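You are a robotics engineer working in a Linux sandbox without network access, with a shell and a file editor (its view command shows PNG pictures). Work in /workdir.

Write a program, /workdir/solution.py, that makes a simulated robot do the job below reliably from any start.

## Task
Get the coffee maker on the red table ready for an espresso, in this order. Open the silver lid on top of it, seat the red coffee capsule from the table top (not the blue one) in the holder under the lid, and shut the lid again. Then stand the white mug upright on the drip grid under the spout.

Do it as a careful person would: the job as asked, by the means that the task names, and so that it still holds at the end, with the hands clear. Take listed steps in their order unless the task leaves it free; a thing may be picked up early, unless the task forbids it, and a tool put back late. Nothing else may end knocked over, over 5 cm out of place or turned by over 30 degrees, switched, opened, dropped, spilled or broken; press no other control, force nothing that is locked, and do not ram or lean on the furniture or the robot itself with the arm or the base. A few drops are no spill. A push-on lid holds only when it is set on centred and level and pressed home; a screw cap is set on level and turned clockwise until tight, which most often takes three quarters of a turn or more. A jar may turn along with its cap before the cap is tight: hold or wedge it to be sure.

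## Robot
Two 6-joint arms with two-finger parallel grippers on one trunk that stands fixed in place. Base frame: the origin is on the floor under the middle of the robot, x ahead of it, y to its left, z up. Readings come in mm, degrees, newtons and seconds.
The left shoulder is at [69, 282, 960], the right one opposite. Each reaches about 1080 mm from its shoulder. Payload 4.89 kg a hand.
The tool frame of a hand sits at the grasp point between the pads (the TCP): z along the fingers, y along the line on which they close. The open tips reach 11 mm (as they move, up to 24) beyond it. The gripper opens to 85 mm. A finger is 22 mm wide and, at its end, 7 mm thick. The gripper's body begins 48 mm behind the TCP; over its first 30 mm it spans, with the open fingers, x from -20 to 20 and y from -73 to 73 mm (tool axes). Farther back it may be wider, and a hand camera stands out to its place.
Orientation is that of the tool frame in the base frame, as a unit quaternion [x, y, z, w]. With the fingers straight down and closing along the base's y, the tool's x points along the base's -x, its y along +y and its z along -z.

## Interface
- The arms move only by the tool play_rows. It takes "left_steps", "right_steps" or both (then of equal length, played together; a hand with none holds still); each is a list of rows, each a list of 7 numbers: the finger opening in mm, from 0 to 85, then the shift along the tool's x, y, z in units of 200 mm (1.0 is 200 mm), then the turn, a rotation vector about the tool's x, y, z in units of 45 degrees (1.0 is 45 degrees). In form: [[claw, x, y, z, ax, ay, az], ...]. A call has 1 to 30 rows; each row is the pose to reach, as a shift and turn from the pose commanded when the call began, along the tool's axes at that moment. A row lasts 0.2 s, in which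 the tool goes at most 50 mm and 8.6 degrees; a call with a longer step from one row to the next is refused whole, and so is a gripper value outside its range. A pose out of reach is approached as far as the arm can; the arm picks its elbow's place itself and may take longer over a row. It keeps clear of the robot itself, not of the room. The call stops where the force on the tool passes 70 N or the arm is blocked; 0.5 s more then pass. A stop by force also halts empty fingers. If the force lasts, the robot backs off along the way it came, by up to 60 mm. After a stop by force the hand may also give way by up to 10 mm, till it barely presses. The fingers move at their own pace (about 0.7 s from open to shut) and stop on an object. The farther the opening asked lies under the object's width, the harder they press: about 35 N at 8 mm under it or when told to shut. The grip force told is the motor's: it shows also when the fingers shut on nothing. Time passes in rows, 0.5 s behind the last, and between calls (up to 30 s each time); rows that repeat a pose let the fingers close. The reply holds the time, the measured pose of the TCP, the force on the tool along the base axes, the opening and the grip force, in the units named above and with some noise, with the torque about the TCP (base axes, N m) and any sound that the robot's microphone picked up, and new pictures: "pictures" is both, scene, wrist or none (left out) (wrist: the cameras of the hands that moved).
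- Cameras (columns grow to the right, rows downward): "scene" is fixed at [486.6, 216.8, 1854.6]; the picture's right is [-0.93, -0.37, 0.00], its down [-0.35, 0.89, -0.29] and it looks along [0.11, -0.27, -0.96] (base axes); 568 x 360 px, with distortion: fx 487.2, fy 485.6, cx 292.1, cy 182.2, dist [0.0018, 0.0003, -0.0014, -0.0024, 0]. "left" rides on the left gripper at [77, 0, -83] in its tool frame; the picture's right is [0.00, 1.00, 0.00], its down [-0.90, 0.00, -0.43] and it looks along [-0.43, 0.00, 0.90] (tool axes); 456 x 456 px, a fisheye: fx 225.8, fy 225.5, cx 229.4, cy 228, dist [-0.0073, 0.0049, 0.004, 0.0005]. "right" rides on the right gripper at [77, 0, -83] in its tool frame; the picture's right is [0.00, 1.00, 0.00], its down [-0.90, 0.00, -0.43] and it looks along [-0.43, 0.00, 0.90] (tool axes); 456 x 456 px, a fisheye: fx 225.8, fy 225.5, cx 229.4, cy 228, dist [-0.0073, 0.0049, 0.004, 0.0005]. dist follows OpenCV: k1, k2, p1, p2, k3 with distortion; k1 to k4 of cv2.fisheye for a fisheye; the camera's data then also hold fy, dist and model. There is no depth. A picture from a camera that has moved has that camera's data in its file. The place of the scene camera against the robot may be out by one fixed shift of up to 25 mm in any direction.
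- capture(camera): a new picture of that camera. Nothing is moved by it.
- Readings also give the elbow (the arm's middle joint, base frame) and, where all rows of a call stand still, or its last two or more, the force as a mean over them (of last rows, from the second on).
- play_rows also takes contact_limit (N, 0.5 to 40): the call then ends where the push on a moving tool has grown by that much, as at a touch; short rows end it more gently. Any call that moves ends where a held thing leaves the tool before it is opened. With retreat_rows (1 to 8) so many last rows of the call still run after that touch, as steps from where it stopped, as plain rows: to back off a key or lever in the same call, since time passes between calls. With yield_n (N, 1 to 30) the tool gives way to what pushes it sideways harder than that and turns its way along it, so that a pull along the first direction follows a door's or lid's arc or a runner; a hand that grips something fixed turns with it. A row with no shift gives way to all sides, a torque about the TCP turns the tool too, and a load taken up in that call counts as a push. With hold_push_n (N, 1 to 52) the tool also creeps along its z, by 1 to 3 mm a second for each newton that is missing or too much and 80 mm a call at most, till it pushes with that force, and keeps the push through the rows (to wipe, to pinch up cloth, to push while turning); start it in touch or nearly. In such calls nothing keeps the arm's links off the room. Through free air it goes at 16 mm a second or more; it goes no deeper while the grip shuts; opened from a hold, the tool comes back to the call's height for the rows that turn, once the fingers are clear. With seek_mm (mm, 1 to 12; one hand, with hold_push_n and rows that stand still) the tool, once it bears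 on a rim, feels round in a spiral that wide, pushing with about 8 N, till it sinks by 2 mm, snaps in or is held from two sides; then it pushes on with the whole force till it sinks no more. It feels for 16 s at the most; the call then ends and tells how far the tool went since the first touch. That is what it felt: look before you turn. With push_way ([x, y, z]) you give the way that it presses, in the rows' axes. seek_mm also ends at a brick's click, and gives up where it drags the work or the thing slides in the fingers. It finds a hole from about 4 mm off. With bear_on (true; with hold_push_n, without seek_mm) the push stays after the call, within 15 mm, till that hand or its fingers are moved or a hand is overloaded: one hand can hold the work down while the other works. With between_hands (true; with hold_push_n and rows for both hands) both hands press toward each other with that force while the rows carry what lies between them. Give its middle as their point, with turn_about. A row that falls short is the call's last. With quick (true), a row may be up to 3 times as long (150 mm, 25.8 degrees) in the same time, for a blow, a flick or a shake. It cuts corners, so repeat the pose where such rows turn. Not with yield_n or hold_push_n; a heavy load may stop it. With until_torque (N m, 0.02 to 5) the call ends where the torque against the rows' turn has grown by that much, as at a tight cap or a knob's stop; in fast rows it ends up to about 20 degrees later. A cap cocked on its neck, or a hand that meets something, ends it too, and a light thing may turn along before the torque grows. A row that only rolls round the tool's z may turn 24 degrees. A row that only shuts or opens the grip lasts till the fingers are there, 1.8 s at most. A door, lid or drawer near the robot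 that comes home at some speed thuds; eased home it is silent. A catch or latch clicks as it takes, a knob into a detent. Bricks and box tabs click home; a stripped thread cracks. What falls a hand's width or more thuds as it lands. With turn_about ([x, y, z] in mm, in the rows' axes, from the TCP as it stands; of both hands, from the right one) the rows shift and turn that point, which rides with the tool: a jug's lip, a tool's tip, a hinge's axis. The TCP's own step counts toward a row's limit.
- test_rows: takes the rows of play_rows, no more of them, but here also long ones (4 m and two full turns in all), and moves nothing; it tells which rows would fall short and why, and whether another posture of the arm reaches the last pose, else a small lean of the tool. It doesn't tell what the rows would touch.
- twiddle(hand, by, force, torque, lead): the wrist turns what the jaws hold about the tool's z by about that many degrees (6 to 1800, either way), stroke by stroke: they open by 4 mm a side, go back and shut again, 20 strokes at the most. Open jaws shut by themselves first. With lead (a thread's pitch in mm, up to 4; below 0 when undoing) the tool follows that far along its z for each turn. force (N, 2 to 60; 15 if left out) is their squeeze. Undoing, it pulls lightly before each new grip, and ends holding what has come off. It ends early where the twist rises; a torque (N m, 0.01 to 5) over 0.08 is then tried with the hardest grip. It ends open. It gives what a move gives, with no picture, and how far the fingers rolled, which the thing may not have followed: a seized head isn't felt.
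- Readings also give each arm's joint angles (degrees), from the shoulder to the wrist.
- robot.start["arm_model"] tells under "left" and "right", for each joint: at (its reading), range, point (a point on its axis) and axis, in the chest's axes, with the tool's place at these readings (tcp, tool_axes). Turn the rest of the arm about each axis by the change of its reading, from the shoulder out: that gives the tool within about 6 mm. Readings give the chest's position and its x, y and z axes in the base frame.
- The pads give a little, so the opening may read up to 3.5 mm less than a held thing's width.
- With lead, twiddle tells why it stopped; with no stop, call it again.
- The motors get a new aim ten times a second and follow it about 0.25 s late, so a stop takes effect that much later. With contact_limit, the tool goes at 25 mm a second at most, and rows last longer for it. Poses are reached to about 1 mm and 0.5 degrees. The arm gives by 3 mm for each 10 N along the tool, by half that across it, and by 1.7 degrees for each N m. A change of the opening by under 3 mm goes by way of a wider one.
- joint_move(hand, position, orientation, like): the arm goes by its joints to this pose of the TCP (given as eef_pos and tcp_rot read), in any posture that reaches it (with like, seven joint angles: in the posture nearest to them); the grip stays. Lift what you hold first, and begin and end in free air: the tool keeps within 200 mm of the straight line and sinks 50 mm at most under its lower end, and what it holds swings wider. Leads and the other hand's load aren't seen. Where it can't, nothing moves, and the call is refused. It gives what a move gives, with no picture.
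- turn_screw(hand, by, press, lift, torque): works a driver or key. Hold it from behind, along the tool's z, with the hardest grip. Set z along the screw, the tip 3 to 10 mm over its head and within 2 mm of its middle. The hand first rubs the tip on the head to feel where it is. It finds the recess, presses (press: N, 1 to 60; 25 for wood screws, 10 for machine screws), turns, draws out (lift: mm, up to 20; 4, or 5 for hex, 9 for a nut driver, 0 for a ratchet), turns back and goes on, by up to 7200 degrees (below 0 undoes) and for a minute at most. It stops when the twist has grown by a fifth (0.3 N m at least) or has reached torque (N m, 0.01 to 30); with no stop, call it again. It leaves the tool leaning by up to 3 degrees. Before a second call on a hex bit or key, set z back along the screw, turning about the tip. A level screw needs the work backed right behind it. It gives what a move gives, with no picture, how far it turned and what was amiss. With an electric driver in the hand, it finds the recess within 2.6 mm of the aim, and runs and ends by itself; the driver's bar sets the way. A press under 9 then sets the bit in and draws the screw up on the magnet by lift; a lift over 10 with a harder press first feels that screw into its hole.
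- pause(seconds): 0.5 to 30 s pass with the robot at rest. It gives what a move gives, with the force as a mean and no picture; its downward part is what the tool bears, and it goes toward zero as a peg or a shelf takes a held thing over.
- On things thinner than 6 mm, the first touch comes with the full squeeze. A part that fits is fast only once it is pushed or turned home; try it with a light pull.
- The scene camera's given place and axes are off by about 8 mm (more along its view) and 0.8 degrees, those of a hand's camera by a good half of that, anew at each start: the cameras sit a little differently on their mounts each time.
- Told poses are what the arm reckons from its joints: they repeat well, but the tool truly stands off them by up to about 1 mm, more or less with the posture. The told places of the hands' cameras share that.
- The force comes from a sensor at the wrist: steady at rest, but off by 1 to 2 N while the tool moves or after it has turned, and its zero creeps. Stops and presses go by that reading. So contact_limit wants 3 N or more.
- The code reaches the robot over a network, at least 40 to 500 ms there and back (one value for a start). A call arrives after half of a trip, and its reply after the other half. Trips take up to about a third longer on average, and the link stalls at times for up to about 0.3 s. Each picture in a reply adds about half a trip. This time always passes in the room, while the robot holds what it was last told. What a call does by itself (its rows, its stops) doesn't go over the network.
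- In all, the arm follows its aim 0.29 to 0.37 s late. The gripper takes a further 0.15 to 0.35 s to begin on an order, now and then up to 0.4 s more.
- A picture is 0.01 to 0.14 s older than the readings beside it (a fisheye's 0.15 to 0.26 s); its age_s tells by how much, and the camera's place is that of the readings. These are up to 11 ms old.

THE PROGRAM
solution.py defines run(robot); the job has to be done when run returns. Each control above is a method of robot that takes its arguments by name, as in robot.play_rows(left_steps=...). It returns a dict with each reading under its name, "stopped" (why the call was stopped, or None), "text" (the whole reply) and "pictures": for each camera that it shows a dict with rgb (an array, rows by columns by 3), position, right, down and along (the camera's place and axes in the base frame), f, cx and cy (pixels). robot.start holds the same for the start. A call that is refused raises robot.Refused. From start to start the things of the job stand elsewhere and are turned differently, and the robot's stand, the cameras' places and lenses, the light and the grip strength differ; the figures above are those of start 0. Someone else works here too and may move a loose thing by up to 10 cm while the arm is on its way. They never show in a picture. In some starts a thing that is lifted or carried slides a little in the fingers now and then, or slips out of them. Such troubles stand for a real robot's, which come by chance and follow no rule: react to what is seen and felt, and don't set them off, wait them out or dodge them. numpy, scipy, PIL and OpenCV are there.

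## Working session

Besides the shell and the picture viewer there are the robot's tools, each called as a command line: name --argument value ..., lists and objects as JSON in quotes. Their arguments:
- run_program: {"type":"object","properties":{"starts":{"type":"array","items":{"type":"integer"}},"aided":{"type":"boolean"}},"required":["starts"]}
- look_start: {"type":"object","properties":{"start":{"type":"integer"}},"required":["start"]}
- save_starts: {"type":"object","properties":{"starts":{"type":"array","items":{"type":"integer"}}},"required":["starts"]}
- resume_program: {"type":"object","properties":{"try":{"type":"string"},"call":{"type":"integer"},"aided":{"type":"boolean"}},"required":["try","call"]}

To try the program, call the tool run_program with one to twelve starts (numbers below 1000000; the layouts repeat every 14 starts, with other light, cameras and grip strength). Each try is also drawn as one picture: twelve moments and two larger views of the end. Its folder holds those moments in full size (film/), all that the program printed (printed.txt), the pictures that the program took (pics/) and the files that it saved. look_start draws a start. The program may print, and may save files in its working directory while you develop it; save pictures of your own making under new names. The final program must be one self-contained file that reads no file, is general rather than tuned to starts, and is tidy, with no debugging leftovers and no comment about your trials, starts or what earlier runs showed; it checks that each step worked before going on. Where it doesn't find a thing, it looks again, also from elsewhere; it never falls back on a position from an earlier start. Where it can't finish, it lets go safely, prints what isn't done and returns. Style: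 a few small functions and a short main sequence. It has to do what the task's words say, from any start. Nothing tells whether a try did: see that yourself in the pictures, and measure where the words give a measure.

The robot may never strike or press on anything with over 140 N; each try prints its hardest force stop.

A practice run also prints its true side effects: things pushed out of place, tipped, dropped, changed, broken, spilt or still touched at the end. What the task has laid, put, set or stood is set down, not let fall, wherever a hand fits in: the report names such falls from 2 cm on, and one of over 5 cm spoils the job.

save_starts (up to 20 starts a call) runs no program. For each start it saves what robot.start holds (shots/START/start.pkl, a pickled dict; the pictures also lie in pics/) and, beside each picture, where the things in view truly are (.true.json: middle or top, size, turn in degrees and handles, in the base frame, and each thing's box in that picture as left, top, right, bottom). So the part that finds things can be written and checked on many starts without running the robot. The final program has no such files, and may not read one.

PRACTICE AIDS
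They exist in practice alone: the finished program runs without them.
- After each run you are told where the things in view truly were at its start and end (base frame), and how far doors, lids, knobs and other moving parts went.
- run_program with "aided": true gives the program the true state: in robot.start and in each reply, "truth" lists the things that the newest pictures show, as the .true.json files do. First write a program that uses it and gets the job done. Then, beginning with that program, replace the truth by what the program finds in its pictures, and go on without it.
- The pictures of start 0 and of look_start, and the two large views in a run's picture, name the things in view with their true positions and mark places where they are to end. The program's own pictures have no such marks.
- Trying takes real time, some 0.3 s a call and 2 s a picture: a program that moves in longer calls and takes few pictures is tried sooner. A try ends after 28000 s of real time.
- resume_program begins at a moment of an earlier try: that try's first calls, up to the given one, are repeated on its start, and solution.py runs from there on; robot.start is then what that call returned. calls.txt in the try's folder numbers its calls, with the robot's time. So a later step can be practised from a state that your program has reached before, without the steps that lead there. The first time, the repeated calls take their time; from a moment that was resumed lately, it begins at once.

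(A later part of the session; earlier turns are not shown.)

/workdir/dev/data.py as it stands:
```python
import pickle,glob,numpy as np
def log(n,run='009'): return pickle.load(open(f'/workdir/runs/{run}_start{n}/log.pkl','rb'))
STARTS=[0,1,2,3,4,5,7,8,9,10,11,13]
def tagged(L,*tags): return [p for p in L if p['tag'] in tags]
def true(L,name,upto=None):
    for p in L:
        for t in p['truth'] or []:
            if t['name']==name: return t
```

```bash
cd /workdir; sed -n 1,420p dev/main.py
```

```text
"""Get the coffee maker ready: open the lid, seat the red capsule, shut the lid, stand the mug on the grid.

The left hand works the lid, the right hand the capsule and the mug. Places are in mm in the machine's
frame: origin in the middle of the lid's hinge, x to its back, y to the left, z up. A pose of a hand is
[x, y, z, heading, tilt, roll]: the fingers lean by tilt degrees from straight down toward the heading.
"""
from collections import namedtuple
from itertools import cycle, product

import cv2
import numpy as np
from scipy.ndimage import gaussian_filter1d
from scipy.optimize import least_squares
from scipy.spatial.transform import Rotation

X, Y, Z = np.eye(3)
TRIES = 6

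# The machine's shape.
TABLE_TOP = -303
PLATE = np.array([(-17, -53), (-17, 53), (-100, 53), (-128, 25.5), (-128, -25.5), (-100, -53)])
DARK_BUTTON, WHITE_BUTTON = np.array([97, 29.7, 6.5]), np.array([97, -29.7, 6.5])
LID_BAR, LID_TOP, LID_UNDERSIDE = np.array([-106, 0, 17]), np.array([-128, 0, 0]), np.array([-130, 0, -51])
HOLDER_FLOOR, GRID = np.array([-76, 0, -66]), np.array([-87, -1, -292])

# Round things are told by an edge of this radius and height across which the shade (weights on log RGB)
# rises outward, and by the tint inside it. The near side of the edge is higher by `step`, or doesn't count.
Round = namedtuple('Round', 'radius height step shade tint')
RED = Round(23, 26, None, (-0.6, 0.6, 0.5), lambda r, g, b: (r > g + 0.1) & (r > b + 0.1))
BLUE = Round(23, 26, None, (0.9, 0.6, -0.7), lambda r, g, b: b > r + 0.04)
MUG = Round(35.3, 95, 0, (0, 0, 1), lambda r, g, b: (abs(r - b) < 0.11) & (abs(r - g) < 0.07))
HOLDER = Round(25, 7, 14, (0.4, 0.3, 0.3), lambda r, g, b: r < g + 0.1)
SEATED = Round(23, 27, None, (-1.2, 0.7, 0.5), lambda r, g, b: r > g - 0.05)
CAPSULE_WIDTH, MUG_WIDTH, MUG_WEIGHT = 47, 78, 3
HANDLE_ARC = np.array([(45, -12), (50, -11), (55, -11), (60, -14), (65, -18), (69, -24)])  # from the rim's middle
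HANDLE_WAYS = np.arange(-180, 180, 3)

# Upright blocks to keep clear of: middle x, y, half length, half width, rounding, bottom, top.
FIXTURES = [(105, 0, 135, 56, 10, TABLE_TOP, 10),       # body
            (-70, 0, 62, 56, 10, -115, 22),             # head and spout
            (-5, 0, 35, 56, 10, 0, 145),                # open lid
            (-85, 0, 35, 40, 10, TABLE_TOP, -290),      # drip tray
            (250, -300, 100, 250, 10, TABLE_TOP, 15)]   # back of the table, where other things stand

# The hand: where its camera sits, and the grips.
CAMERA = np.array([77, 0, -83])
CAPSULE_TILT, CAPSULE_PINCH, HOLDER_HEADING = 37, np.array([2, 0, 9]), 14
MUG_TILT, MUG_HEADING, HANDLE_ASIDE = 62, 25, 45
DETOURS = [(0, 0, 0), (0, 0, 80), (0, -70, 40), (-110, -40, 40)]

# Where the hands wait, and where their cameras look from: place of the camera, heading, tilt, roll.
PARK = {'left': (-330, 150, 170, 0, 15, 0), 'right': (-250, -330, 100, 0, 10, 0)}
TOP_LOOKS = {'left': [((-200, 0, 200), 0, 10, 0), ((-130, 30, 190), -60, 40, -120), ((-130, -10, 190), 25, 40, 130)],
             'right': [((-225, -90, 165), 30, 36, 0), ((-165, -45, 185), 10, 42, -125), ((-155, -40, 185), 65, 42, 125)]}
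TABLE_LOOKS = [((-260, -290, 110), 0, 10, 0), ((-230, -190, 60), -10, 10, 0), ((-200, -420, 80), 35, 10, 0),
               ((-140, -300, 120), 0, 10, 0)]
HOLDER_LOOKS = {'left': [((-225, 0, 130), 0, 15, 0), ((-200, 60, 130), -25, 15, 0)],
                'right': [((-225, -65, 95), 22, 28, 0), ((-195, -120, 95), 45, 28, 0)]}
GRID_LOOKS = [((-305, -102, -20), 25, 25, 0), ((-225, -197, -20), 55, 25, 0)]


class Unfinished(Exception):
    """A step that could not be done."""


# ---------------------------------------------------------------- geometry

def turn(axis, degrees):
    return Rotation.from_rotvec(np.multiply.outer(degrees, axis), degrees=True).as_matrix()


def wrap(degrees):
    return (degrees + 180) % 360 - 180


def attitude(heading, tilt, roll):
    return turn(Z, heading) @ turn(Y, 180 - tilt) @ turn(Z, roll)


def pose(place, heading, tilt, roll=0, of=(0, 0, 0)):
    """The pose that brings the point `of` of the hand to the place."""
    return np.r_[place - attitude(heading, tilt, roll) @ of, heading, tilt, roll]


def shifted(start, shift):
    return start + np.r_[shift, 0, 0, 0]


def at_height(start, height):
    return shifted(start, (height - start[2]) * Z)


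def path(poses, step=40):
    """Evenly spaced poses along straight lines through the given ones."""
    legs = []
    for a, b in zip(poses, poses[1:]):
        count = max(1, np.linalg.norm((b - a)[:3]) / step, abs(b - a)[3:].sum() / 7)
        legs.append(np.linspace(a, b, int(np.ceil(count)) + 1)[1:])
    return np.vstack(legs)


def split(rows, most):
    return np.array_split(rows, int(np.ceil(len(rows) / most)))


def lattice(middle, half_x, half_y, step):
    xs, ys = (step * np.arange(-(half // step), half // step + 1) for half in (half_x, half_y))
    return middle + xs[:, None, None] * X + ys[None, :, None] * Y


def circle(middle, radius, count):
    """An outline: rows of a point and the outward direction there."""
    outward = turn(Z, np.arange(count) * 360 / count) @ X
    return np.hstack([middle + radius * outward, outward])


def polygon(corners, height):
    rows = []
    for a, b in zip(corners, np.roll(corners, -1, 0)):
        length = np.linalg.norm(b - a)
        along = (b - a) / length
        rows += [[*(a + s * along), height, along[1], -along[0], 0] for s in np.arange(5, length - 4, 4.5)]
    return np.array(rows)


class Frame:
    """The machine's place (x, y, z) and turn in the robot's base frame."""

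    def __init__(self):
        self.values = np.zeros(4)

    @property
    def axes(self):
        return turn(Z, self.values[3])

    def to_base(self, points):
        return self.values[:3] + points @ self.axes.T

    def from_base(self, points):
        return (points - self.values[:3]) @ self.axes


# ---------------------------------------------------------------- seeing

class View:
    """A picture, with the correction (shift and turn) of its camera's mount."""

    def __init__(self, picture, frame, mount=np.zeros(6)):
        self.picture, self.frame, self.mount = picture, frame, mount
        self.told_axes = np.array([picture[name] for name in ('right', 'down', 'along')])
        self.image = cv2.GaussianBlur(np.float32(picture['rgb']), (0, 0), 0.7)

    @property
    def eye(self):
        return self.frame.from_base(self.picture['position'] + self.mount[:3] @ self.told_axes)

    def project(self, points):
        lens = self.picture
        axes = Rotation.from_rotvec(self.mount[3:], degrees=True).as_matrix() @ self.told_axes @ self.frame.axes
        x, y, z = np.moveaxis((points - self.eye) @ axes.T, -1, 0)
        off_axis = np.hypot(x, y) + 1e-9
        if lens['model'] == 'fisheye':
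            radius, terms = np.arctan2(off_axis, z), lens['dist'][3::-1]
        else:
            radius, terms = off_axis / np.maximum(z, 1), lens['dist'][1::-1]
        scale = np.minimum(radius, 2) * np.polyval([*terms, 1], np.minimum(radius, 1.2) ** 2) / off_axis
        return np.stack([lens['f'] * scale * x + lens['cx'], lens['fy'] * scale * y + lens['cy']], -1)

    def colours(self, points):
        return cv2.remap(self.image, np.float32(self.project(points)), None, cv2.INTER_LINEAR)

    def faces(self, outline):
        """How squarely each point of an outline faces the camera, from -1 to 1."""
        toward = (self.eye - outline[:, :3])[:, :2]
        return (toward * outline[:, 3:5]).sum(1) / (np.linalg.norm(toward, axis=1) + 20)


def shade_of(colours, weights):
    return np.log(colours + 30) @ np.float32(weights)


def has_tint(colours, thing):
    return thing.tint(*np.moveaxis(colours / (colours.sum(-1, keepdims=True) + 1), -1, 0))


def trace(view, outline, shade, reach):
    """Where the shade rises most across an outline: the pixels, the way across there, and which were found."""
    points, outward = outline[:, :3], outline[:, 3:]
    offsets = np.arange(-reach - 2, reach + 2.1, 0.25)
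    profiles = shade_of(view.colours(points[:, None] + offsets[:, None] * outward[:, None]), shade)
    rise = gaussian_filter1d(profiles, 3, axis=1, order=1)[:, 8:-8]
    peak = rise.argmax(1)
    along = view.project(points + np.cross(Z, outward)) - view.project(points)
    across = along[:, ::-1] * [1, -1] / (np.linalg.norm(along, axis=1, keepdims=True) + 1e-9)
    found = (rise.max(1) > 0.006) & (peak > 0) & (peak < rise.shape[1] - 1)
    return view.project(points + offsets[peak + 8, None] * outward), across, found


def adjust(unknowns, edges, reaches, traces=None):
    """Change the unknowns (pairs of an array and its spread) till the outlines that edges() lists lie on
    the edges in their views. Gives the share of each outline that then does."""
    arrays = [array for array, _ in unknowns]
    start, spread = np.concatenate(arrays), np.concatenate([spread for _, spread in unknowns])

    def misses(steps):
        for array, part in zip(arrays, np.split(start + steps * spread, np.cumsum([len(a) for a in arrays]))):
            array[:] = part
        return [np.where(found, ((view.project(outline[:, :3]) - pixels) * across).sum(1), 99)
                for (view, outline, _), (pixels, across, found) in zip(edges(), traces)]

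    def cost(steps, scale):
        miss = np.concatenate(misses(steps))
        return np.r_[np.sign(miss) * scale * np.sqrt(np.log1p((miss / scale) ** 2)), 0.7 * steps]

    steps = np.zeros(len(start))
    for count, reach in enumerate(reaches):
        if count or traces is None:
            traces = [trace(*edge, reach) for edge in edges()]
        steps = least_squares(cost, steps, args=(reach / 4,), max_nfev=30).x
        shares = [np.mean(abs(miss) < 1) for miss in misses(steps)]
    return shares


def top_features(colours, step):
    green = np.clip(colours[..., 1] - np.maximum(colours[..., 0], colours[..., 2]), 0, 30)
    light = shade_of(colours, (0, 0, 1))
    return green, light - cv2.GaussianBlur(light, (0, 0), 12 / step)


def top_template(step):
    """The machine from above: silver lid with a dark plate, green body with two buttons."""
    points = lattice(np.zeros(3), 160, 80, step)
    x, y = points[..., 0], abs(points[..., 1])
    colours = np.full(points.shape, 80, np.float32)
    colours[(x < -5) & (x > -141) & (y < 65) & (y - x < 172)] = (115, 135, 155)
    colours[(x < -17) & (x > -128) & (y < 53) & (y - x < 153)] = (30, 45, 70)
    colours[(x > 1) & (x < 135) & (y < 64)] = (140, 185, 145)
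    colours[np.linalg.norm(points - DARK_BUTTON, axis=2) < 13] = (35, 45, 50)
    colours[np.linalg.norm(points - WHITE_BUTTON, axis=2) < 13] = (210, 235, 240)
    return top_features(cv2.GaussianBlur(colours, (0, 0), 0.7), step)


def match_top(view, middle, span, heights, turns, step):
    """The best match of the machine's top: its score, place and turn."""
    templates = top_template(step)
    rows, columns = templates[0].shape
    matches = []
    for height, degrees in product(heights, turns):
        points = lattice(height * Z, span + 160, span + 80, step) @ turn(Z, degrees).T + middle
        features = top_features(view.colours(points), step)
        scores = sum(cv2.matchTemplate(f, t, cv2.TM_CCOEFF_NORMED) for f, t in zip(features, templates)) / 2
        _, score, _, (column, row) = cv2.minMaxLoc(scores)
        matches.append((score, points[row + rows // 2, column + columns // 2], degrees))
    return max(matches, key=lambda match: match[0])


def top_edges(view, lid_angle=0):
    """The outlines of the lid's plate and the buttons; their near sides end at their feet."""
    plate, dark = polygon(PLATE, 3.3), circle(DARK_BUTTON, 9.6, 12)
    for outline in plate, dark:
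        outline[:, 2] -= 3 * np.clip(0.5 + 4 * view.faces(outline), 0, 1)
    plate = (plate.reshape(-1, 3) @ turn(Y, lid_angle).T).reshape(-1, 6)
    white = circle(WHITE_BUTTON, 10.7, 12) * [1, 1, 1, -1, -1, -1]
    return view, np.vstack([plate, dark, white]), (0, 0.3, 0.7)


def fit_top(views, unknowns, lid_angle=(0,), span=35):
    """Fit the unknowns to the machine's top in these views; tell whether it fits in all of them."""
    traces = []
    for view in views:
        _, outline, shade = top_edges(view)
        place = match_top(view, np.zeros(3), span, [2], [0], 1.5)[1]
        traces.append(trace(view, outline + [*place[:2], 0, 0, 0, 0], shade, 4))
    shares = adjust(unknowns, lambda: [top_edges(view, lid_angle[0]) for view in views], (6, 5, 3, 2.5), traces)
    dev('top', shares=shares)  # DEV
    return min(shares) > 0.55


def find(view, thing, middle, half_x, half_y):
    """The middle of a round thing's edge, sought at the height of `middle`; None if it isn't seen."""
    points = lattice(middle, half_x + 40, half_y + 40, 2)
    colours = cv2.GaussianBlur(view.colours(points), (0, 0), 0.6)
    slopes = np.gradient(shade_of(colours, thing.shade), 2)
    offsets = lattice(np.zeros(3), 42, 42, 2)
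    distance = np.linalg.norm(offsets, axis=2) + 1e-6
    ring, disc = np.exp(-((distance - thing.radius + 0.7) / 2) ** 2), 1.0 * (distance < thing.radius - 2)
    scores = sum(cv2.filter2D(slope / (np.hypot(*slopes) + 0.01), -1, ring / ring.sum() * offsets[..., k] / distance)
                 for k, slope in enumerate(slopes))
    scores = (scores * has_tint(cv2.filter2D(colours, -1, disc / disc.sum()), thing))[20:-20, 20:-20]
    top = points[20:-20, 20:-20].reshape(-1, 3)[scores.argmax()].copy()
    if scores.max() < 0.4:
        return None
    radius, facing = np.array([thing.radius], float), view.faces(circle(top, thing.radius, 48))
    used = (thing.step is not None) | (facing < 0.25)
    steps = np.clip(3 * facing, -1, 1)[:, None] * (thing.step or 0) / 2 * Z
    share, = adjust([(top[:2], (5, 5)), (radius, (0.7,))],
                    lambda: [(view, circle(top + steps, radius[0], 48)[used], thing.shade)], (6, 2.5))
    dev('find', thing=thing, top=top, score=scores.max(), share=share, radius=radius[0], view=view)  # DEV
    return top if scores.max() + share > 1.35 else None


def is_still_there(view, thing, top):
    """Check a thing's place by its edge, or, from too low to see that, by the tint of its side."""
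    seen = find(view, thing, top, 110, 110)
    if seen is not None:
        return np.linalg.norm(seen - top) < 8
    side = circle(top - 0.6 * thing.height * Z, thing.radius / 2, 12)
    return has_tint(view.colours(side[None, :, :3]), thing).mean() > 0.7


def handle_votes(view, rim):
    """For each way round the mug, how much it shows a narrow strip as blue as the rim; steep views count most."""
    def blueness(points):
        return shade_of(view.colours(points), (-0.5, -0.5, 1))

    outward, sideways = turn(Z, HANDLE_WAYS) @ X, turn(Z, HANDLE_WAYS) @ Y
    arcs = rim + HANDLE_ARC[:, :1, None] * outward + HANDLE_ARC[:, 1:, None] * Z
    left, strip, right = (blueness(arcs + k * sideways) for k in (11, 0, -11))
    unlike_rim = abs(strip - np.median(blueness((rim + 37 * outward)[None])))
    votes = np.clip(strip - np.maximum(left, right), -0.15, 0.15) - 0.5 * np.minimum(unlike_rim, 0.3)
    at_rim_level = arcs + (view.eye - arcs) * (rim[2] - arcs[..., 2:]) / (view.eye[2] - arcs[..., 2:])
    visible = np.linalg.norm(at_rim_level - rim, axis=-1) > 41
    sight = view.eye - rim
    return (votes * visible).sum(0) / (visible.sum(0) + 1) * sight[2] ** 4 / np.linalg.norm(sight) ** 5


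class Table:
    """Where the loose things beside the machine were last seen."""

    def __init__(self, tops):
        self.tops, self.votes = tops, 0

    @property
    def handle(self):
        return HANDLE_WAYS[np.argmax(self.votes)]

    def note(self, view):
        """Take in a view; gives the things that it shows."""
        seen = {thing: find(view, thing, np.array([20, -290, TABLE_TOP + thing.height]), 170, 204)
                for thing in (RED, BLUE, MUG)}
        seen = {thing: top for thing, top in seen.items() if top is not None}
        if MUG in seen:
            stayed = MUG in self.tops and np.linalg.norm(seen[MUG] - self.tops[MUG]) < 12
            self.votes = self.votes * stayed + handle_votes(view, seen[MUG])
        self.tops.update(seen)
        return seen

    def crowding(self, points):
        """A cost that grows as the points come within 20 mm of each thing."""
        blocks = FIXTURES + [(*top[:2], 0, 0, MUG_WIDTH / 2 if thing is MUG else CAPSULE_WIDTH / 2, TABLE_TOP, top[2])
                             for thing, top in self.tops.items()]
        if MUG in self.tops:
            rim, outward = self.tops[MUG], turn(Z, self.handle) @ X
            blocks += [(*(rim + out * outward)[:2], 0, 0, 8, TABLE_TOP + 20, rim[2] - 5) for out in (52, 69)]
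        cost = 0
        for x, y, half_x, half_y, rounding, bottom, top in blocks:
            beside = np.linalg.norm(np.maximum(abs(points[:, :2] - (x, y)) - (half_x, half_y), 0), axis=1) - rounding
            gap = np.maximum(beside, np.maximum(points[:, 2] - top, bottom - points[:, 2])).min()
            cost += max(0, 20 - gap) ** 2 + 100 * max(0, 3 - gap)
        return cost


# ---------------------------------------------------------------- moving

def hand_points(poses, opening):
    """Points on the outside of the fingers, knuckles, camera and wrist at these poses."""
    half, tips, knuckles = opening / 2, 24 - 13 * (opening / 85) ** 2.2, 50 + 0.3 * opening
    points = [*product((-11, 0, 11), (-half - 7, -half, half, half + 7), (tips, 0, -15)),
              *product((-18, 18), (-knuckles, -half, half, knuckles), (-27, -50, -75, -100)),
              *product((-20, 20), (-20, 0, 20), (-48,)),
              *product((-55, 55, 74, 92), (-25, 0, 25), (-70, -100, -130))]
    points += [point for z in range(-80, -300, -35) for point in circle(z * Z, 44, 10)[:, :3]]
    poses = np.atleast_2d(poses)
    return (poses[:, None, :3] + np.array(points) @ attitude(*poses[:, 3:].T).transpose(0, 2, 1)).reshape(-1, 3)


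class Arm:
    def __init__(self, robot, side, frame, table):
        self.robot, self.side, self.frame, self.table = robot, side, frame, table
        self.mount, self.opening = np.zeros(6), 85
        self.close_headings = cycle((-10, 50, 20, 80, -40))
        self.read(robot.start)
        closing, fingers = self.axes[:, 1], self.axes[:, 2]
        self.angles = np.degrees([np.arctan2(-closing[0], closing[1]), np.arcsin(fingers @ np.cross(closing, Z)), 0])

    def read(self, reply):
        self.place = np.array(reply[self.side + '_eef_pos'])
        self.axes = Rotation.from_quat(reply[self.side + '_tcp_rot']).as_matrix()
        self.gap, self.load = reply[self.side + '_finger_gap'], -reply[self.side + '_force'][2]

    @property
    def pose(self):
        return np.r_[self.frame.from_base(self.place), self.angles - self.frame.values[3] * X]

    def turns_to(self, poses):
        return Rotation.from_matrix(self.axes.T @ self.frame.axes @ attitude(*poses[:, 3:].T))

    def rows(self, poses):
        """The poses as the robot takes them: shifts and turns from where the hand is."""
        shifts = (self.frame.to_base(poses[:, :3]) - self.place) @ self.axes
        turns = self.turns_to(poses).as_rotvec(degrees=True)
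        return {self.side + '_steps': np.c_[np.full(len(poses), self.opening), shifts / 200, turns / 45].tolist()}

    def reaches(self, *poses):
        return 'every row is in reach' in self.robot.test_rows(**self.rows(np.array(poses)))['text']

    def move(self, *poses, opening=None, step=40, guard=None):
        """Go through the poses, stopping at a push of `guard` newtons; tell whether the hand got there."""
        self.opening = self.opening if opening is None else opening
        limit = {'contact_limit': guard} if guard else {}
        for part in split(path([self.pose, *poses, poses[-1], poses[-1]], step), 24):
            reply = self.robot.play_rows(**self.rows(part), **limit)
            self.read(reply)
            self.angles = part[self.turns_to(part).magnitude().argmin(), 3:] + self.frame.values[3] * X
            dev('move', arm=self, reply=reply, goal=part[-1], guard=guard)  # DEV
            if reply['stopped']:
                return False
        return np.linalg.norm((self.pose - poses[-1])[:3]) < 8

    def grip(self, opening):
```

```bash
cd /workdir; sed -n 420,860p dev/main.py; cat dev/build.sh; cat dev/hook.py; cat dev/dbg.py; cat dev/tr.sh
```

```text
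    def grip(self, opening):
        self.opening = opening
        self.read(self.robot.play_rows(**{self.side + '_steps': [[opening, 0, 0, 0, 0, 0, 0]]}))
        dev('grip', arm=self)  # DEV

    def holds(self, width):
        return width - 4.5 < self.gap < width + 2.5

    def look(self):
        return View(self.robot.capture(camera=self.side)['pictures'][self.side], self.frame, self.mount)

    def crowding(self, poses):
        return self.table.crowding(hand_points(poses, self.opening))

    def travel(self, goal, step=40):
        """Go to a pose straight, or by a detour that keeps the hand clearer of things."""
        def cost(route):
            poses = path([self.pose, *route], 25)
            return self.crowding(poses) + 2 * len(poses)

        routes = [(shifted(self.pose, a), shifted(goal, b), goal) for a, b in product(DETOURS, repeat=2)]
        routes.sort(key=cost)
        return self.move(*next((route for route in routes if self.reaches(*route)), routes[0]), step=step)

    def clearest(self, options):
        """Of the options (a cost and poses to pass through), the poses of the best one that is in reach."""
        ranked = sorted(options, key=lambda option: option[0] + self.crowding(path(option[1], 20)))
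        best = next((poses for _, poses in ranked if self.reaches(*poses)), None)
        if best is None:
            raise Unfinished('there is no way to reach it')
        dev('clearest', arm=self, poses=best)  # DEV
        return best

    def rise(self, height):
        return self.move(shifted(self.pose, height * Z), step=20)

    def park(self):
        self.opening = 85
        self.travel(np.array(PARK[self.side], float))


# ---------------------------------------------------------------- the machine and its lid

def rough_sightings(robot, left, right):
    """Views that may show the machine: the scene camera's and the hands', then again with the arms elsewhere."""
    yield from (View(robot.start['pictures'][name], left.frame) for name in ('scene', 'left', 'right'))
    for ahead, aside, tilt in (380, 420, 25), (520, 180, 15), (520, 420, 15):
        for arm, y in (left, aside), (right, -aside):
            arm.move(pose(arm.frame.from_base(np.array([ahead, y, 1300])), 0, tilt))
        yield from (View(robot.capture(camera='scene')['pictures']['scene'], left.frame), left.look(), right.look())


def sight_machine(view, left):
    """Set the frame roughly from a view and a look from above; tell whether both show the machine."""
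    frame = left.frame
    score, place, degrees = match_top(view, frame.from_base(np.array([800, 50, 0])), 420,
                                      range(860, 1200, 30), range(-48, 49, 6), 5)
    dev('rough', score=score, place=place, degrees=degrees)  # DEV
    if score < 0.7:
        return False
    frame.values[:] = *place, degrees
    left.move(pose((-220, 0, 250), 0, 12, of=CAMERA))
    score, place, degrees = match_top(left.look(), np.zeros(3), 100, range(-75, 61, 5), range(-9, 10, 3), 3)
    frame.values[:] = *frame.to_base(place - 2 * Z), frame.values[3] + degrees
    dev('near', score=score, frame=frame)  # DEV
    return score > 0.7


def locate_machine(robot, left, right):
    """Find the machine, and fit its place together with the mounts of both hand cameras."""
    frame = left.frame
    for view in rough_sightings(robot, left, right):
        if sight_machine(view, left):
            views = []
            for arm in left, right:
                for look in TOP_LOOKS[arm.side]:
                    arm.move(pose(*look, of=CAMERA))
                    views.append(arm.look())
                arm.park()
            mount_spread = (2.5, 2.5, 5, 0.3, 0.3, 0.3)
            if fit_top(views, [(frame.values, (15, 15, 15, 4)), (left.mount, mount_spread), (right.mount, mount_spread)]):
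                dev('calibrated', frame=frame, left=left, right=right)  # DEV
                return
        frame.values[:], left.mount[:], right.mount[:] = 0, 0, 0
    raise Unfinished('the coffee maker was not found')


def lift_lid(arm):
    """Pinch the lid's bar and swing it up far enough for the fingers to get under the lid."""
    def at_bar(angle, back=0):
        return pose(turn(Y, angle) @ LID_BAR, 0, 15 - 0.3 * angle, 90, of=(15 + back) * Z)

    arm.move(at_bar(0, 70), at_bar(0, 25), opening=26)
    arm.move(at_bar(0), step=4, guard=6)
    arm.grip(0)
    lifted = arm.holds(7) and arm.move(*map(at_bar, range(5, 26, 5)), step=4, guard=18) and arm.holds(7)
    arm.grip(26)
    arm.rise(60)
    return lifted


def push_lid_open(arm):
    def under(angle, off=0):
        return pose(turn(Y, angle) @ (LID_UNDERSIDE - off * Z), 0, 70, of=24 * Z)

    arm.move(pose((-230, 0, 110), 0, 45), shifted(under(25, 19), -40 * X), opening=0)
    pushed = arm.move(under(25, 19), guard=6) and arm.move(*map(under, [*range(25, 96, 5), 98]), step=15, guard=10)
    arm.move(shifted(arm.pose, -50 * X), pose((-170, 0, 140), 0, 30))
    return pushed


def see_holder(arm):
    """Look for the holder under the open lid, and follow it with the frame if the machine has shifted."""
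    for look in HOLDER_LOOKS[arm.side]:
        arm.move(pose(*look, of=CAMERA), opening=85)
        expected = HOLDER_FLOOR + HOLDER.height * Z
        seen = find(arm.look(), HOLDER, expected, 30, 30)
        if seen is not None:
            if np.linalg.norm(seen - expected) > 2.5:
                arm.frame.values[:3] = arm.frame.to_base(seen - expected)
            return True
    return False


def sweep_lid_shut(arm):
    """Draw the lid down from wherever it stands and press it home; tell whether it is then seen shut."""
    def over(angle, off=0):
        tilt = np.interp(angle, (0, 50, 100), (5, 15, 32))
        return pose(turn(Y, angle) @ (LID_TOP + off * Z), 0, tilt, of=(11 * np.clip((angle + tilt) / 40, 0, 1), 0, 24))

    arm.move(pose((-150, 0, 220), 0, 32), shifted(over(100, 18), (-15, 0, 50)), opening=0)
    if arm.move(over(100, 18), guard=6) and arm.move(*[over(angle, 2) for angle in range(100, 9, -5)], guard=12):
        arm.move(over(4), over(-3), step=2, guard=8)
    arm.rise(60)
    for look in TOP_LOOKS[arm.side][:2]:
        arm.move(pose(*look, of=CAMERA), opening=85)
        before, angle = arm.frame.values.copy(), np.zeros(1)
        fits = fit_top([arm.look()], [(arm.frame.values, (5, 5, 0.2, 0.5)), (angle, (4,))], angle)
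        dev('lid', angle=angle[0], frame=arm.frame, fits=fits)  # DEV
        if fits and angle[0] < 3.5:
            return True
        arm.frame.values[:] = before
    return False


def open_lid(left, right):
    for _ in range(TRIES):
        if lift_lid(left) and push_lid_open(left) and see_holder(left):
            return left.park()
        sweep_lid_shut(left)
    raise Unfinished('the lid did not stay open')


def shut_lid(left, right):
    if not any(sweep_lid_shut(left) for _ in range(3)):
        raise Unfinished('the lid did not go down fully')
    left.park()


# ---------------------------------------------------------------- loose things

def look_closely(arm, thing):
    """Look at a thing from just above, each time from another side; tell whether it is seen."""
    wanted = next(arm.close_headings)
    looks = [pose(arm.table.tops[thing] + 115 * Z, *angles) for angles in product(range(-55, 96, 15), (12, 22))]
    arm.travel(arm.clearest([(5 * abs(look[3] - wanted) + look[4], [look, look]) for look in looks])[0])
    return thing in arm.table.note(arm.look())


def study(arm, thing):
    """Find a thing on the table and make sure of it from close by; gives the middle of its top."""
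    table, arm.opening = arm.table, 85
    for look in TABLE_LOOKS:
        arm.travel(pose(*look, of=CAMERA))
        first = table.note(arm.look()).get(thing)
        if first is None:
            continue
        seen = [look_closely(arm, thing), look_closely(arm, thing)]
        if any(seen) and np.linalg.norm(table.tops[thing] - first) < 5:
            dev('study', thing=thing, top=table.tops[thing], arm=arm)  # DEV
            return table.tops[thing]
    raise Unfinished('it is not to be seen on the table')


def take(arm, thing, grip, width):
    """Come down on a thing, looking once more on the way, and close the fingers; tell whether they hold it."""
    opening = arm.opening
    if (arm.travel(at_height(grip, TABLE_TOP + 135)) and arm.move(shifted(grip, 35 * Z), guard=6)
            and is_still_there(arm.look(), thing, arm.table.tops[thing]) and arm.move(grip, step=4, guard=5)):
        arm.grip(width - 12)
        if arm.holds(width):
            del arm.table.tops[thing]
            return True
        arm.grip(opening)
    arm.move(at_height(arm.pose, TABLE_TOP + 150), step=20)
    return False


def touch_down(arm, height):
    """Lower the hand till it or its load touches, at the latest a little under the height."""
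    goal = at_height(arm.pose, height)
    if arm.pose[2] < height + 14 or arm.move(shifted(goal, 12 * Z), guard=5):
        arm.move(shifted(goal, -10 * Z), step=2, guard=4)


# ---------------------------------------------------------------- the capsule

def capsule_grip(top, heading):
    return pose(top, heading, CAPSULE_TILT, of=CAPSULE_PINCH)


def pick_capsule(arm):
    """Take the red capsule on the table; gives the pose of the grip, or None if the fingers missed it."""
    top = study(arm, RED)
    arm.opening = 68
    grips = [capsule_grip(top, heading) for heading in range(-120, 141, 10)]
    grip, _ = arm.clearest([(abs(g[3] - HOLDER_HEADING) / 2, [g, shifted(g, 100 * Z)]) for g in grips])
    return grip if take(arm, RED, grip, CAPSULE_WIDTH) else None


def carry_capsule_in(arm):
    """Lift the capsule and lower it into the holder; tell whether it went all the way down."""
    seat = capsule_grip(HOLDER_FLOOR + RED.height * Z, HOLDER_HEADING)
    if (arm.rise(100) and arm.holds(CAPSULE_WIDTH)
            and arm.travel(shifted(seat, (-15, -170, 32)), step=20) and arm.holds(CAPSULE_WIDTH)
            and arm.move(shifted(seat, (-15, 0, 32)), shifted(seat, 28 * Z), guard=8)):
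        touch_down(arm, seat[2])
        return arm.pose[2] < seat[2] + 9
    return False


def capsule_is_seated(arm):
    expected = HOLDER_FLOOR + SEATED.height * Z
    arm.opening = 85
    for look in HOLDER_LOOKS[arm.side]:
        arm.travel(pose(*look, of=CAMERA))
        top = find(arm.look(), SEATED, expected, 30, 30)
        if top is not None and np.linalg.norm(top - expected) < 7:
            return True
    return False


def seat_capsule(left, right):
    for _ in range(TRIES):
        grip = pick_capsule(right)
        if grip is None:
            continue
        if not carry_capsule_in(right) and right.holds(CAPSULE_WIDTH):
            right.move(shifted(right.pose, (-10, 0, 25)), step=20)
            right.travel(shifted(grip, 100 * Z), step=20)
            touch_down(right, grip[2])
        right.grip(60)
        right.move(shifted(right.pose, (-10, 0, 40)), step=20)
        if capsule_is_seated(right):
            return right.park()
    raise Unfinished('the capsule did not come to sit in the holder')


# ---------------------------------------------------------------- the mug

def mug_grip(rim, heading, tilt):
    return pose(rim - 21 * Z, heading, tilt, of=3 * Z)


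def lift_to_pass(table, *rims):
    """How far to lift the mug so that it passes clear of things on its way through these places."""
    feet = np.vstack([circle(rim - MUG.height * Z, 50, 16)[:, :3] for rim in np.linspace(*rims, 12)])
    return min((18, 45), key=lambda lift: table.crowding(feet + lift * Z) + 3 * lift)


def carry_mug(arm, *poses):
    """Take the mug through the poses; tell whether it hung in the fingers throughout.

    Every few cm its weight is felt. Where that seems low, a small dip shows whether it has slid down."""
    for leg in split(path([arm.pose, *poses], 12), 5):
        if not arm.move(*leg, step=14, guard=10):
            return False
        if arm.load < 0.7 * MUG_WEIGHT and not arm.move(shifted(leg[-1], -5 * Z), leg[-1], step=2, guard=4):
            return False
    return True


def is_lined_up(rim, handle):
    return rim[0] < GRID[0] + 15 and rim[1] < -135 and abs(wrap(handle - HANDLE_ASIDE - MUG_HEADING)) <= 15


def line_up_spot(arm, rim):
    """A free spot near the mug, level with the grid, where a grip from the side can take it."""
    others = Table({thing: top for thing, top in arm.table.tops.items() if thing is not MUG})

    def cost(spot):
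        around, hand = circle(spot - 75 * Z, 80, 24)[:, :3], hand_points(mug_grip(spot, MUG_HEADING, MUG_TILT), 85)
        return abs(spot[1] - rim[1]) / 5 + others.crowding(np.vstack([around, hand]))

    return min((np.array([GRID[0], y, rim[2]]) for y in range(-190, -381, -10)), key=cost)


def line_mug_up(arm, rim):
    """Take the mug from above and stand it level with the grid, its handle turned away from the side grip."""
    handle, spot = arm.table.handle, line_up_spot(arm, rim)
    twist = wrap(MUG_HEADING + HANDLE_ASIDE - handle)
    options = []
    for heading, by, tilt in product(range(-130, 131, 10), (twist - 360, twist, twist + 360), (0, 15)):
        if abs(heading + by) <= 140 and abs(wrap(2 * (handle - heading))) <= 100:
            grip, goal = mug_grip(rim, heading, tilt), mug_grip(spot, heading + by, tilt)
            effort = max(abs(heading), abs(heading + by)) + 4 * tilt
            options.append((effort, [grip, shifted(grip, 60 * Z), shifted(goal, 60 * Z)]))
    grip, _, goal = arm.clearest(options)
    if take(arm, MUG, grip, MUG_WIDTH):
        height = grip[2] + lift_to_pass(arm.table, rim, spot)
        if carry_mug(arm, at_height(grip, height)):
            carry_mug(arm, at_height(np.r_[goal[:3], grip[3:]], height), at_height(goal, height))
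        touch_down(arm, grip[2])
        arm.grip(85)
        arm.rise(80)


def carry_mug_in(arm, rim):
    """Take the mug from the side and stand it on the grid; if it slides in the fingers, stand it on the table."""
    grip = mug_grip(rim, arm.table.handle - HANDLE_ASIDE, MUG_TILT)
    if not take(arm, MUG, grip, MUG_WIDTH):
        return False
    goal = mug_grip(GRID + MUG.height * Z, MUG_HEADING, MUG_TILT)
    over, beside = shifted(goal, 12 * Z), shifted(goal, (-10, -150, 12))
    height = max(beside[2], grip[2] + lift_to_pass(arm.table, rim, np.r_[beside[:2], rim[2]]))
    # A dip beside the tray proves that the mug still hangs high enough to pass over its edge.
    hangs = (carry_mug(arm, at_height(grip, height)) and carry_mug(arm, at_height(beside, height))
             and arm.move(at_height(beside, grip[2] + 7), step=3, guard=4))
    arrived = hangs and carry_mug(arm, beside, shifted(over, (-10, -30, 0)), over)
    if hangs and not arrived:
        arm.move(shifted(arm.pose, 10 * Z), shifted(beside, 10 * Z), guard=10)
    touch_down(arm, goal[2] if arrived else grip[2])
    arm.grip(85)
    back = shifted(arm.pose, -90 * turn(Z, arm.pose[3]) @ X)
    arm.move(back, shifted(back, (-20, 0, 60)), step=20)
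    return arrived


def mug_is_on_grid(arm):
    expected = GRID + MUG.height * Z
    for look in GRID_LOOKS:
        arm.travel(pose(*look, of=CAMERA))
        rim = find(arm.look(), MUG, expected, 40, 40)
        if rim is not None and np.linalg.norm(rim - expected) < 12:
            return True
    return False


def stand_mug(left, right):
    for _ in range(2 * TRIES):
        rim = study(right, MUG)
        if not is_lined_up(rim, right.table.handle):
            line_mug_up(right, rim)
        elif carry_mug_in(right, rim) and mug_is_on_grid(right):
            return right.park()
    raise Unfinished('the mug did not come to stand on the grid')


# ---------------------------------------------------------------- the job

def let_go(arm):
    """Set down whatever the hand still holds, and back it off."""
    if arm.gap > arm.opening + 3:
        touch_down(arm, TABLE_TOP + 35)
    arm.grip(85)
    arm.move(shifted(arm.pose, -70 * attitude(*arm.pose[3:]) @ Z), step=20, guard=10)


def run(robot):
    frame, table = Frame(), Table({})
    left, right = (Arm(robot, side, frame, table) for side in ('left', 'right'))
    steps = {'open the lid': open_lid, 'seat the red capsule': seat_capsule,
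             'shut the lid': shut_lid, 'stand the mug on the grid': stand_mug}
    dev('start', robot=robot, frame=frame)  # DEV
    try:
        locate_machine(robot, left, right)
        for name, step in list(steps.items()):
            step(left, right)
            del steps[name]
            dev('done', name=name)  # DEV
    except (Unfinished, robot.Refused) as reason:
        let_go(left)
        let_go(right)
        print(f"Not done: {', '.join(steps)} ({reason}).")
#!/bin/bash
cd /workdir
if [ "$1" = final ]; then grep -v '# DEV$' dev/main.py > solution.py; else cat dev/main.py dev/hook.py $1 > solution.py; fi
python3 -c "import ast;ast.parse(open('solution.py').read())" && wc -l solution.py


# ---- development only
import pickle as _pickle
np.set_printoptions(precision=1, suppress=True, linewidth=200)
_S = {'T': {}, 'log': [], 'lines': [], 'short': []}
def _say(*a, loud=False):
    s = ' '.join(str(x) for x in a); _S['lines'].append('%5.0f ' % _S.get('time', 0) + s)
    if loud: _S['short'].append(s)
def _name(thing): return {id(RED): 'red', id(BLUE): 'blue', id(MUG): 'mug', id(HOLDER): 'holder', id(SEATED): 'red'}[id(thing)]
def _true(name):
    T = _S['T']
    if name == 'red' and 'coffee capsule' in T: return np.array(T['coffee capsule']['centre']) + [0, 0, 13]
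    if name == 'holder' and 'capsule holder' in T: return np.array(T['capsule holder']['top']) + [0, 0, 7]
    if name == 'mug' and 'mug' in T:
        t = T['mug']; a = np.radians(t['yaw']); return np.array(t['centre']) + [-18 * np.cos(a), -18 * np.sin(a), 47.5]
def _piv(frame):
    t = _S['T'].get('coffee maker lid')
    return np.r_[frame.values[:3] - t['pivot'], frame.values[3]] if t else frame.values
def dev(tag, **k):
    if tag == 'start': _S['frame'] = k['frame']
    elif tag == 'find':
        n = _name(k['thing']); t = _true(n); ok = k['score'] + k['share'] > 1.35
        e = None if t is None else _S['frame'].to_base(k['top']) - t
        _say('  find', n, k['top'], 'score %.2f share %.2f r %.1f' % (k['score'], k['share'], k['radius']), 'OK' if ok else 'no', 'err', e, 'pic', len(_S['log']) - 1)
    elif tag == 'move':
        a = k['arm']; r = k['reply']; off = a.pose[:3] - k['goal'][:3]; held = ''
        for n, w in (('coffee capsule', 47), ('mug', 78)):
            if a.side == 'right' and a.opening < w - 5 and a.holds(w) and n in _S['T']:
                t = _S['T'][n]; held = ('held', a.axes.T @ (np.array(t['centre']) - a.place), 'tilt', t['tilt'])
        odd = bool(r['stopped']) and not (k['guard'] and k['guard'] in (4, 8)) or (not r['stopped'] and np.linalg.norm(off) > 8)
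        _say('  move', a.side, a.pose, 'off', off, 'gap', a.gap, 'F', r[a.side + '_force'], 'guard', k['guard'], (r['stopped'] or '').replace('the force on the tool changed by as much as was asked; the commanded pose now lies on the row\'s line, as far along as the tool got', 'T').replace(' (right hand)', ''), *held, loud=odd)
    elif tag == 'grip': _say('  grip', k['arm'].side, k['arm'].opening, k['arm'].gap)
    elif tag == 'top': _say('  top', np.round(k['shares'], 2).tolist())
    elif tag == 'rough': _say('rough %.2f' % k['score'], k['place'], k['degrees'])
    elif tag == 'near': _say('near %.2f' % k['score'], _piv(k['frame']))
    elif tag == 'calibrated':
        _say('mounts', k['left'].mount, k['right'].mount); _say('cal', _piv(k['frame']), loud=True)
        _S['mounts'] = (k['left'].mount.copy(), k['right'].mount.copy(), k['frame'].values.copy())
    elif tag == 'lid': _say('lid %.1f' % k['angle'], k['fits'], _piv(k['frame']), _S['T'].get('coffee maker lid', {}).get('now'), loud=True)
    elif tag == 'clearest': _say('  clearest', k['poses'][0], k['poses'][-1], 'cost %.0f' % k['arm'].crowding(path(k['poses'], 20)))
    elif tag == 'study':
        n = _name(k['thing']); t = _true(n); h = k['arm'].table.handle
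        _say(n, k['top'][:2].round(), '' if t is None else (_S['frame'].to_base(k['top']) - t)[:2], *(('h', h, _S['T'].get('mug', {}).get('yaw', '')) if n == 'mug' else ()), loud=True)
    elif tag == 'done': _say('DONE', k['name'])
class _Spy:
    def __init__(s, robot): s._r = robot; s._note(robot.start)
    def _note(s, rep):
        _S['time'] = rep.get('time', _S.get('time', 0))
        for t in (rep.get('truth') or [])[::-1]: _S['T'][t['name']] = t
        for name, p in (rep.get('pictures') or {}).items():
            _S['log'].append(dict(p, side=name, truth=rep.get('truth'), line=len(_S['lines']), frame=_S['frame'].values.copy() if 'frame' in _S else None))
        for l in (rep.get('text') or '').split('\n'):
            if 'sound' in l or 'heard' in l or 'thud' in l: _say('SOUND', l, loud=True)
    def __getattr__(s, n):
        f = getattr(s._r, n)
        if n in ('start', 'Refused'): return f
        def g(**k):
            rep = f(**k); s._note(rep)
            if n == 'pause': _say('  load', rep['right_force'])
            return rep
        return g
_run = run
def run(robot):
    try: _run(_Spy(robot))
    finally:
        open('trace.txt', 'w').write('\n'.join(_S['lines'])); _pickle.dump((_S['log'], _S.get('mounts')), open('log.pkl', 'wb'))
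        print(' | '.join(_S['short'])[:900])
import sys,pickle,glob; sys.path.insert(0,'/workdir'); sys.path.insert(0,'/workdir/dev')
import solution as S
from solution import *
from PIL import Image
def load(d):
    L,m=pickle.load(open(f'/workdir/runs/{d}/log.pkl','rb')); return L,m
def view(L,m,i,true_frame=False):
    p=L[i]; f=Frame(); f.values[:]=p['frame'] if p['frame'] is not None and not true_frame else m[2]
    S._S['frame']=f; S._S['T']={}
    for q in L[:i+1]:
        for t in (q['truth'] or [])[::-1]: S._S['T'][t['name']]=t
    return View(p,f,{'left':m[0],'right':m[1]}.get(p['side'],np.zeros(6)))
def ortho(v,mid,half,step=0.4):
    return np.uint8(v.colours(lattice(np.array(mid,float),half,half,step)))[::-1,::-1].copy()
def crop(v,mid,half=60,scale=4,marks=()):
    c=v.project(np.array(mid,float)).round().astype(int); im=np.pad(v.picture['rgb'],((half,half),(half,half),(0,0)))[c[1]:c[1]+2*half,c[0]:c[0]+2*half]
    im=cv2.resize(im,None,fx=scale,fy=scale,interpolation=cv2.INTER_CUBIC)
    for pts,col in marks:
        for u in (v.project(pts)-c+half+0.5)*scale-0.5: cv2.circle(im,tuple(int(x) for x in u.round()),1,col,-1)
    return im
def sheet(ims,cols,name):
    h,w=ims[0].shape[:2]; ims=list(ims)+[np.zeros_like(ims[0])]*(-len(ims)%cols)
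    Image.fromarray(np.vstack([np.hstack(ims[i:i+cols]) for i in range(0,len(ims),cols)])).save('/workdir/v/'+name+'.png')
import data
_M=pickle.load(open('/workdir/dev/mounts.pkl','rb'))
def old(n,tag):
    L=data.log(n); piv=np.array(data.true(L,'coffee maker lid')['pivot'],float); out=[]
    for i,p in enumerate(L):
        if p['tag']==tag:
            f=Frame(); f.values[:3]=piv; T={}
            for q in L[:i+1]:
                for t in (q['truth'] or [])[::-1]: T[t['name']]=t
            side=p.get('side') or p.get('cam')
            v=View(p,f,_M[n][:6] if side=='left' else _M[n][6:]); v.T=T; out.append(v)
    return out
def use(v):
    S._S['frame']=v.frame; S._S['lines'].clear()
    if hasattr(v,'T'): S._S['T']=v.T
def last(): return [l[8:] for l in S._S['lines']]
#!/bin/bash
sed -n "/$2/,\$p" /workdir/runs/$1/trace.txt | sed 's/stopped in row \([0-9]*\) (\(right\|left\) hand): the force on the tool changed by as much as was asked; the commanded pose now lies on the row.s line, as far along as the tool got/STOP \1/; s/ guard None//; s/  */ /g' | grep -v 'find blue' | grep -v 'find red.* no err' | cut -c1-190
```

```bash
cd /workdir; cat dev/t30.py; echo ------; cat dev/t31.py; ls runs | tail -40; cat dev/lay.py | head -40
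```

```text
from dbg import *
import os,collections
C=collections.Counter()
for d in sorted(glob.glob('../runs/01[1-9]_start*')):
    L,m=load(d.split('/')[-1]); prev=None
    for i,p in enumerate(L):
        if p['side']!='right' or i<11: continue
        v=view(L,m,i)
        if v.eye[2]<-190 and S._true('red') is not None and v.eye[2]<-205:
            S._S['T']={}; view(L,m,i-1); before=v.frame.from_base(S._true('red')); view(L,m,i); now=v.frame.from_base(S._true('red'))
            if now[2]>-200: continue
            before[2]=-277; use(v); r=is_still_there(v,RED,before); fnd=find(v,RED,before,110,110) is not None
            side = circle(before - 0.6 * 26 * Z, 23 / 2, 12); fr=has_tint(v.colours(side[None, :, :3]), RED).mean()
            print(d[8:],i,'moved %.0f'%np.linalg.norm((now-before)[:2]),r,'found',fnd,'tint %.2f'%fr)
------
from dbg import *
import os
for d in sorted(glob.glob('../runs/015_start*')):
    L,m=load(d.split('/')[-1]); k=0
    for i,p in enumerate(L):
        if p['side']!='right' or i<16: continue
        v=view(L,m,i); rim=v.frame.from_base(S._true('mug')); rim[2]=-208
        if v.eye[2]<-190 and abs(v.eye[1]-rim[1])<80 and k<1:
            k+=1; use(v); f=find(v,MUG,rim,110,110); side=circle(rim-0.6*95*Z,17,12); c=v.colours(side[None,:,:3])[0]
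            print(d[8:],i,v.eye,f,(c/c.sum(1,keepdims=True)).mean(0).round(2).tolist(),has_tint(c,MUG).mean())
009_start3
009_start4
009_start5
009_start7
009_start8
009_start9
010_start0
011_start0
011_start6
012_start0
012_start6
012_start8
013_start15
013_start16
013_start17
013_start18
013_start19
013_start21
013_start23
013_start24
013_start25
013_start26
013_start27
013_start28
014_start15
014_start17
014_start20
014_start21
014_start29
014_start30
014_start31
014_start32
015_start17
015_start20
015_start29
015_start31
015_start32
015_start33
015_start35
015_start36
import json,numpy as np
LAY=[]
for n in range(14):
    T={}
    for t in json.load(open(f'/workdir/shots/{n}/pics/000_scene.true.json'))['things'][::-1]: T[t['name']]=t
    piv=np.array(T['coffee maker lid']['pivot']); a=np.radians(T['mug']['yaw'])
    LAY.append(dict(piv=piv,red=np.array(T['coffee capsule']['centre'])+[0,0,13]-piv,mug=np.array(T['mug']['centre'])+[-18*np.cos(a),-18*np.sin(a),47]-piv,h=T['mug']['yaw']))
```

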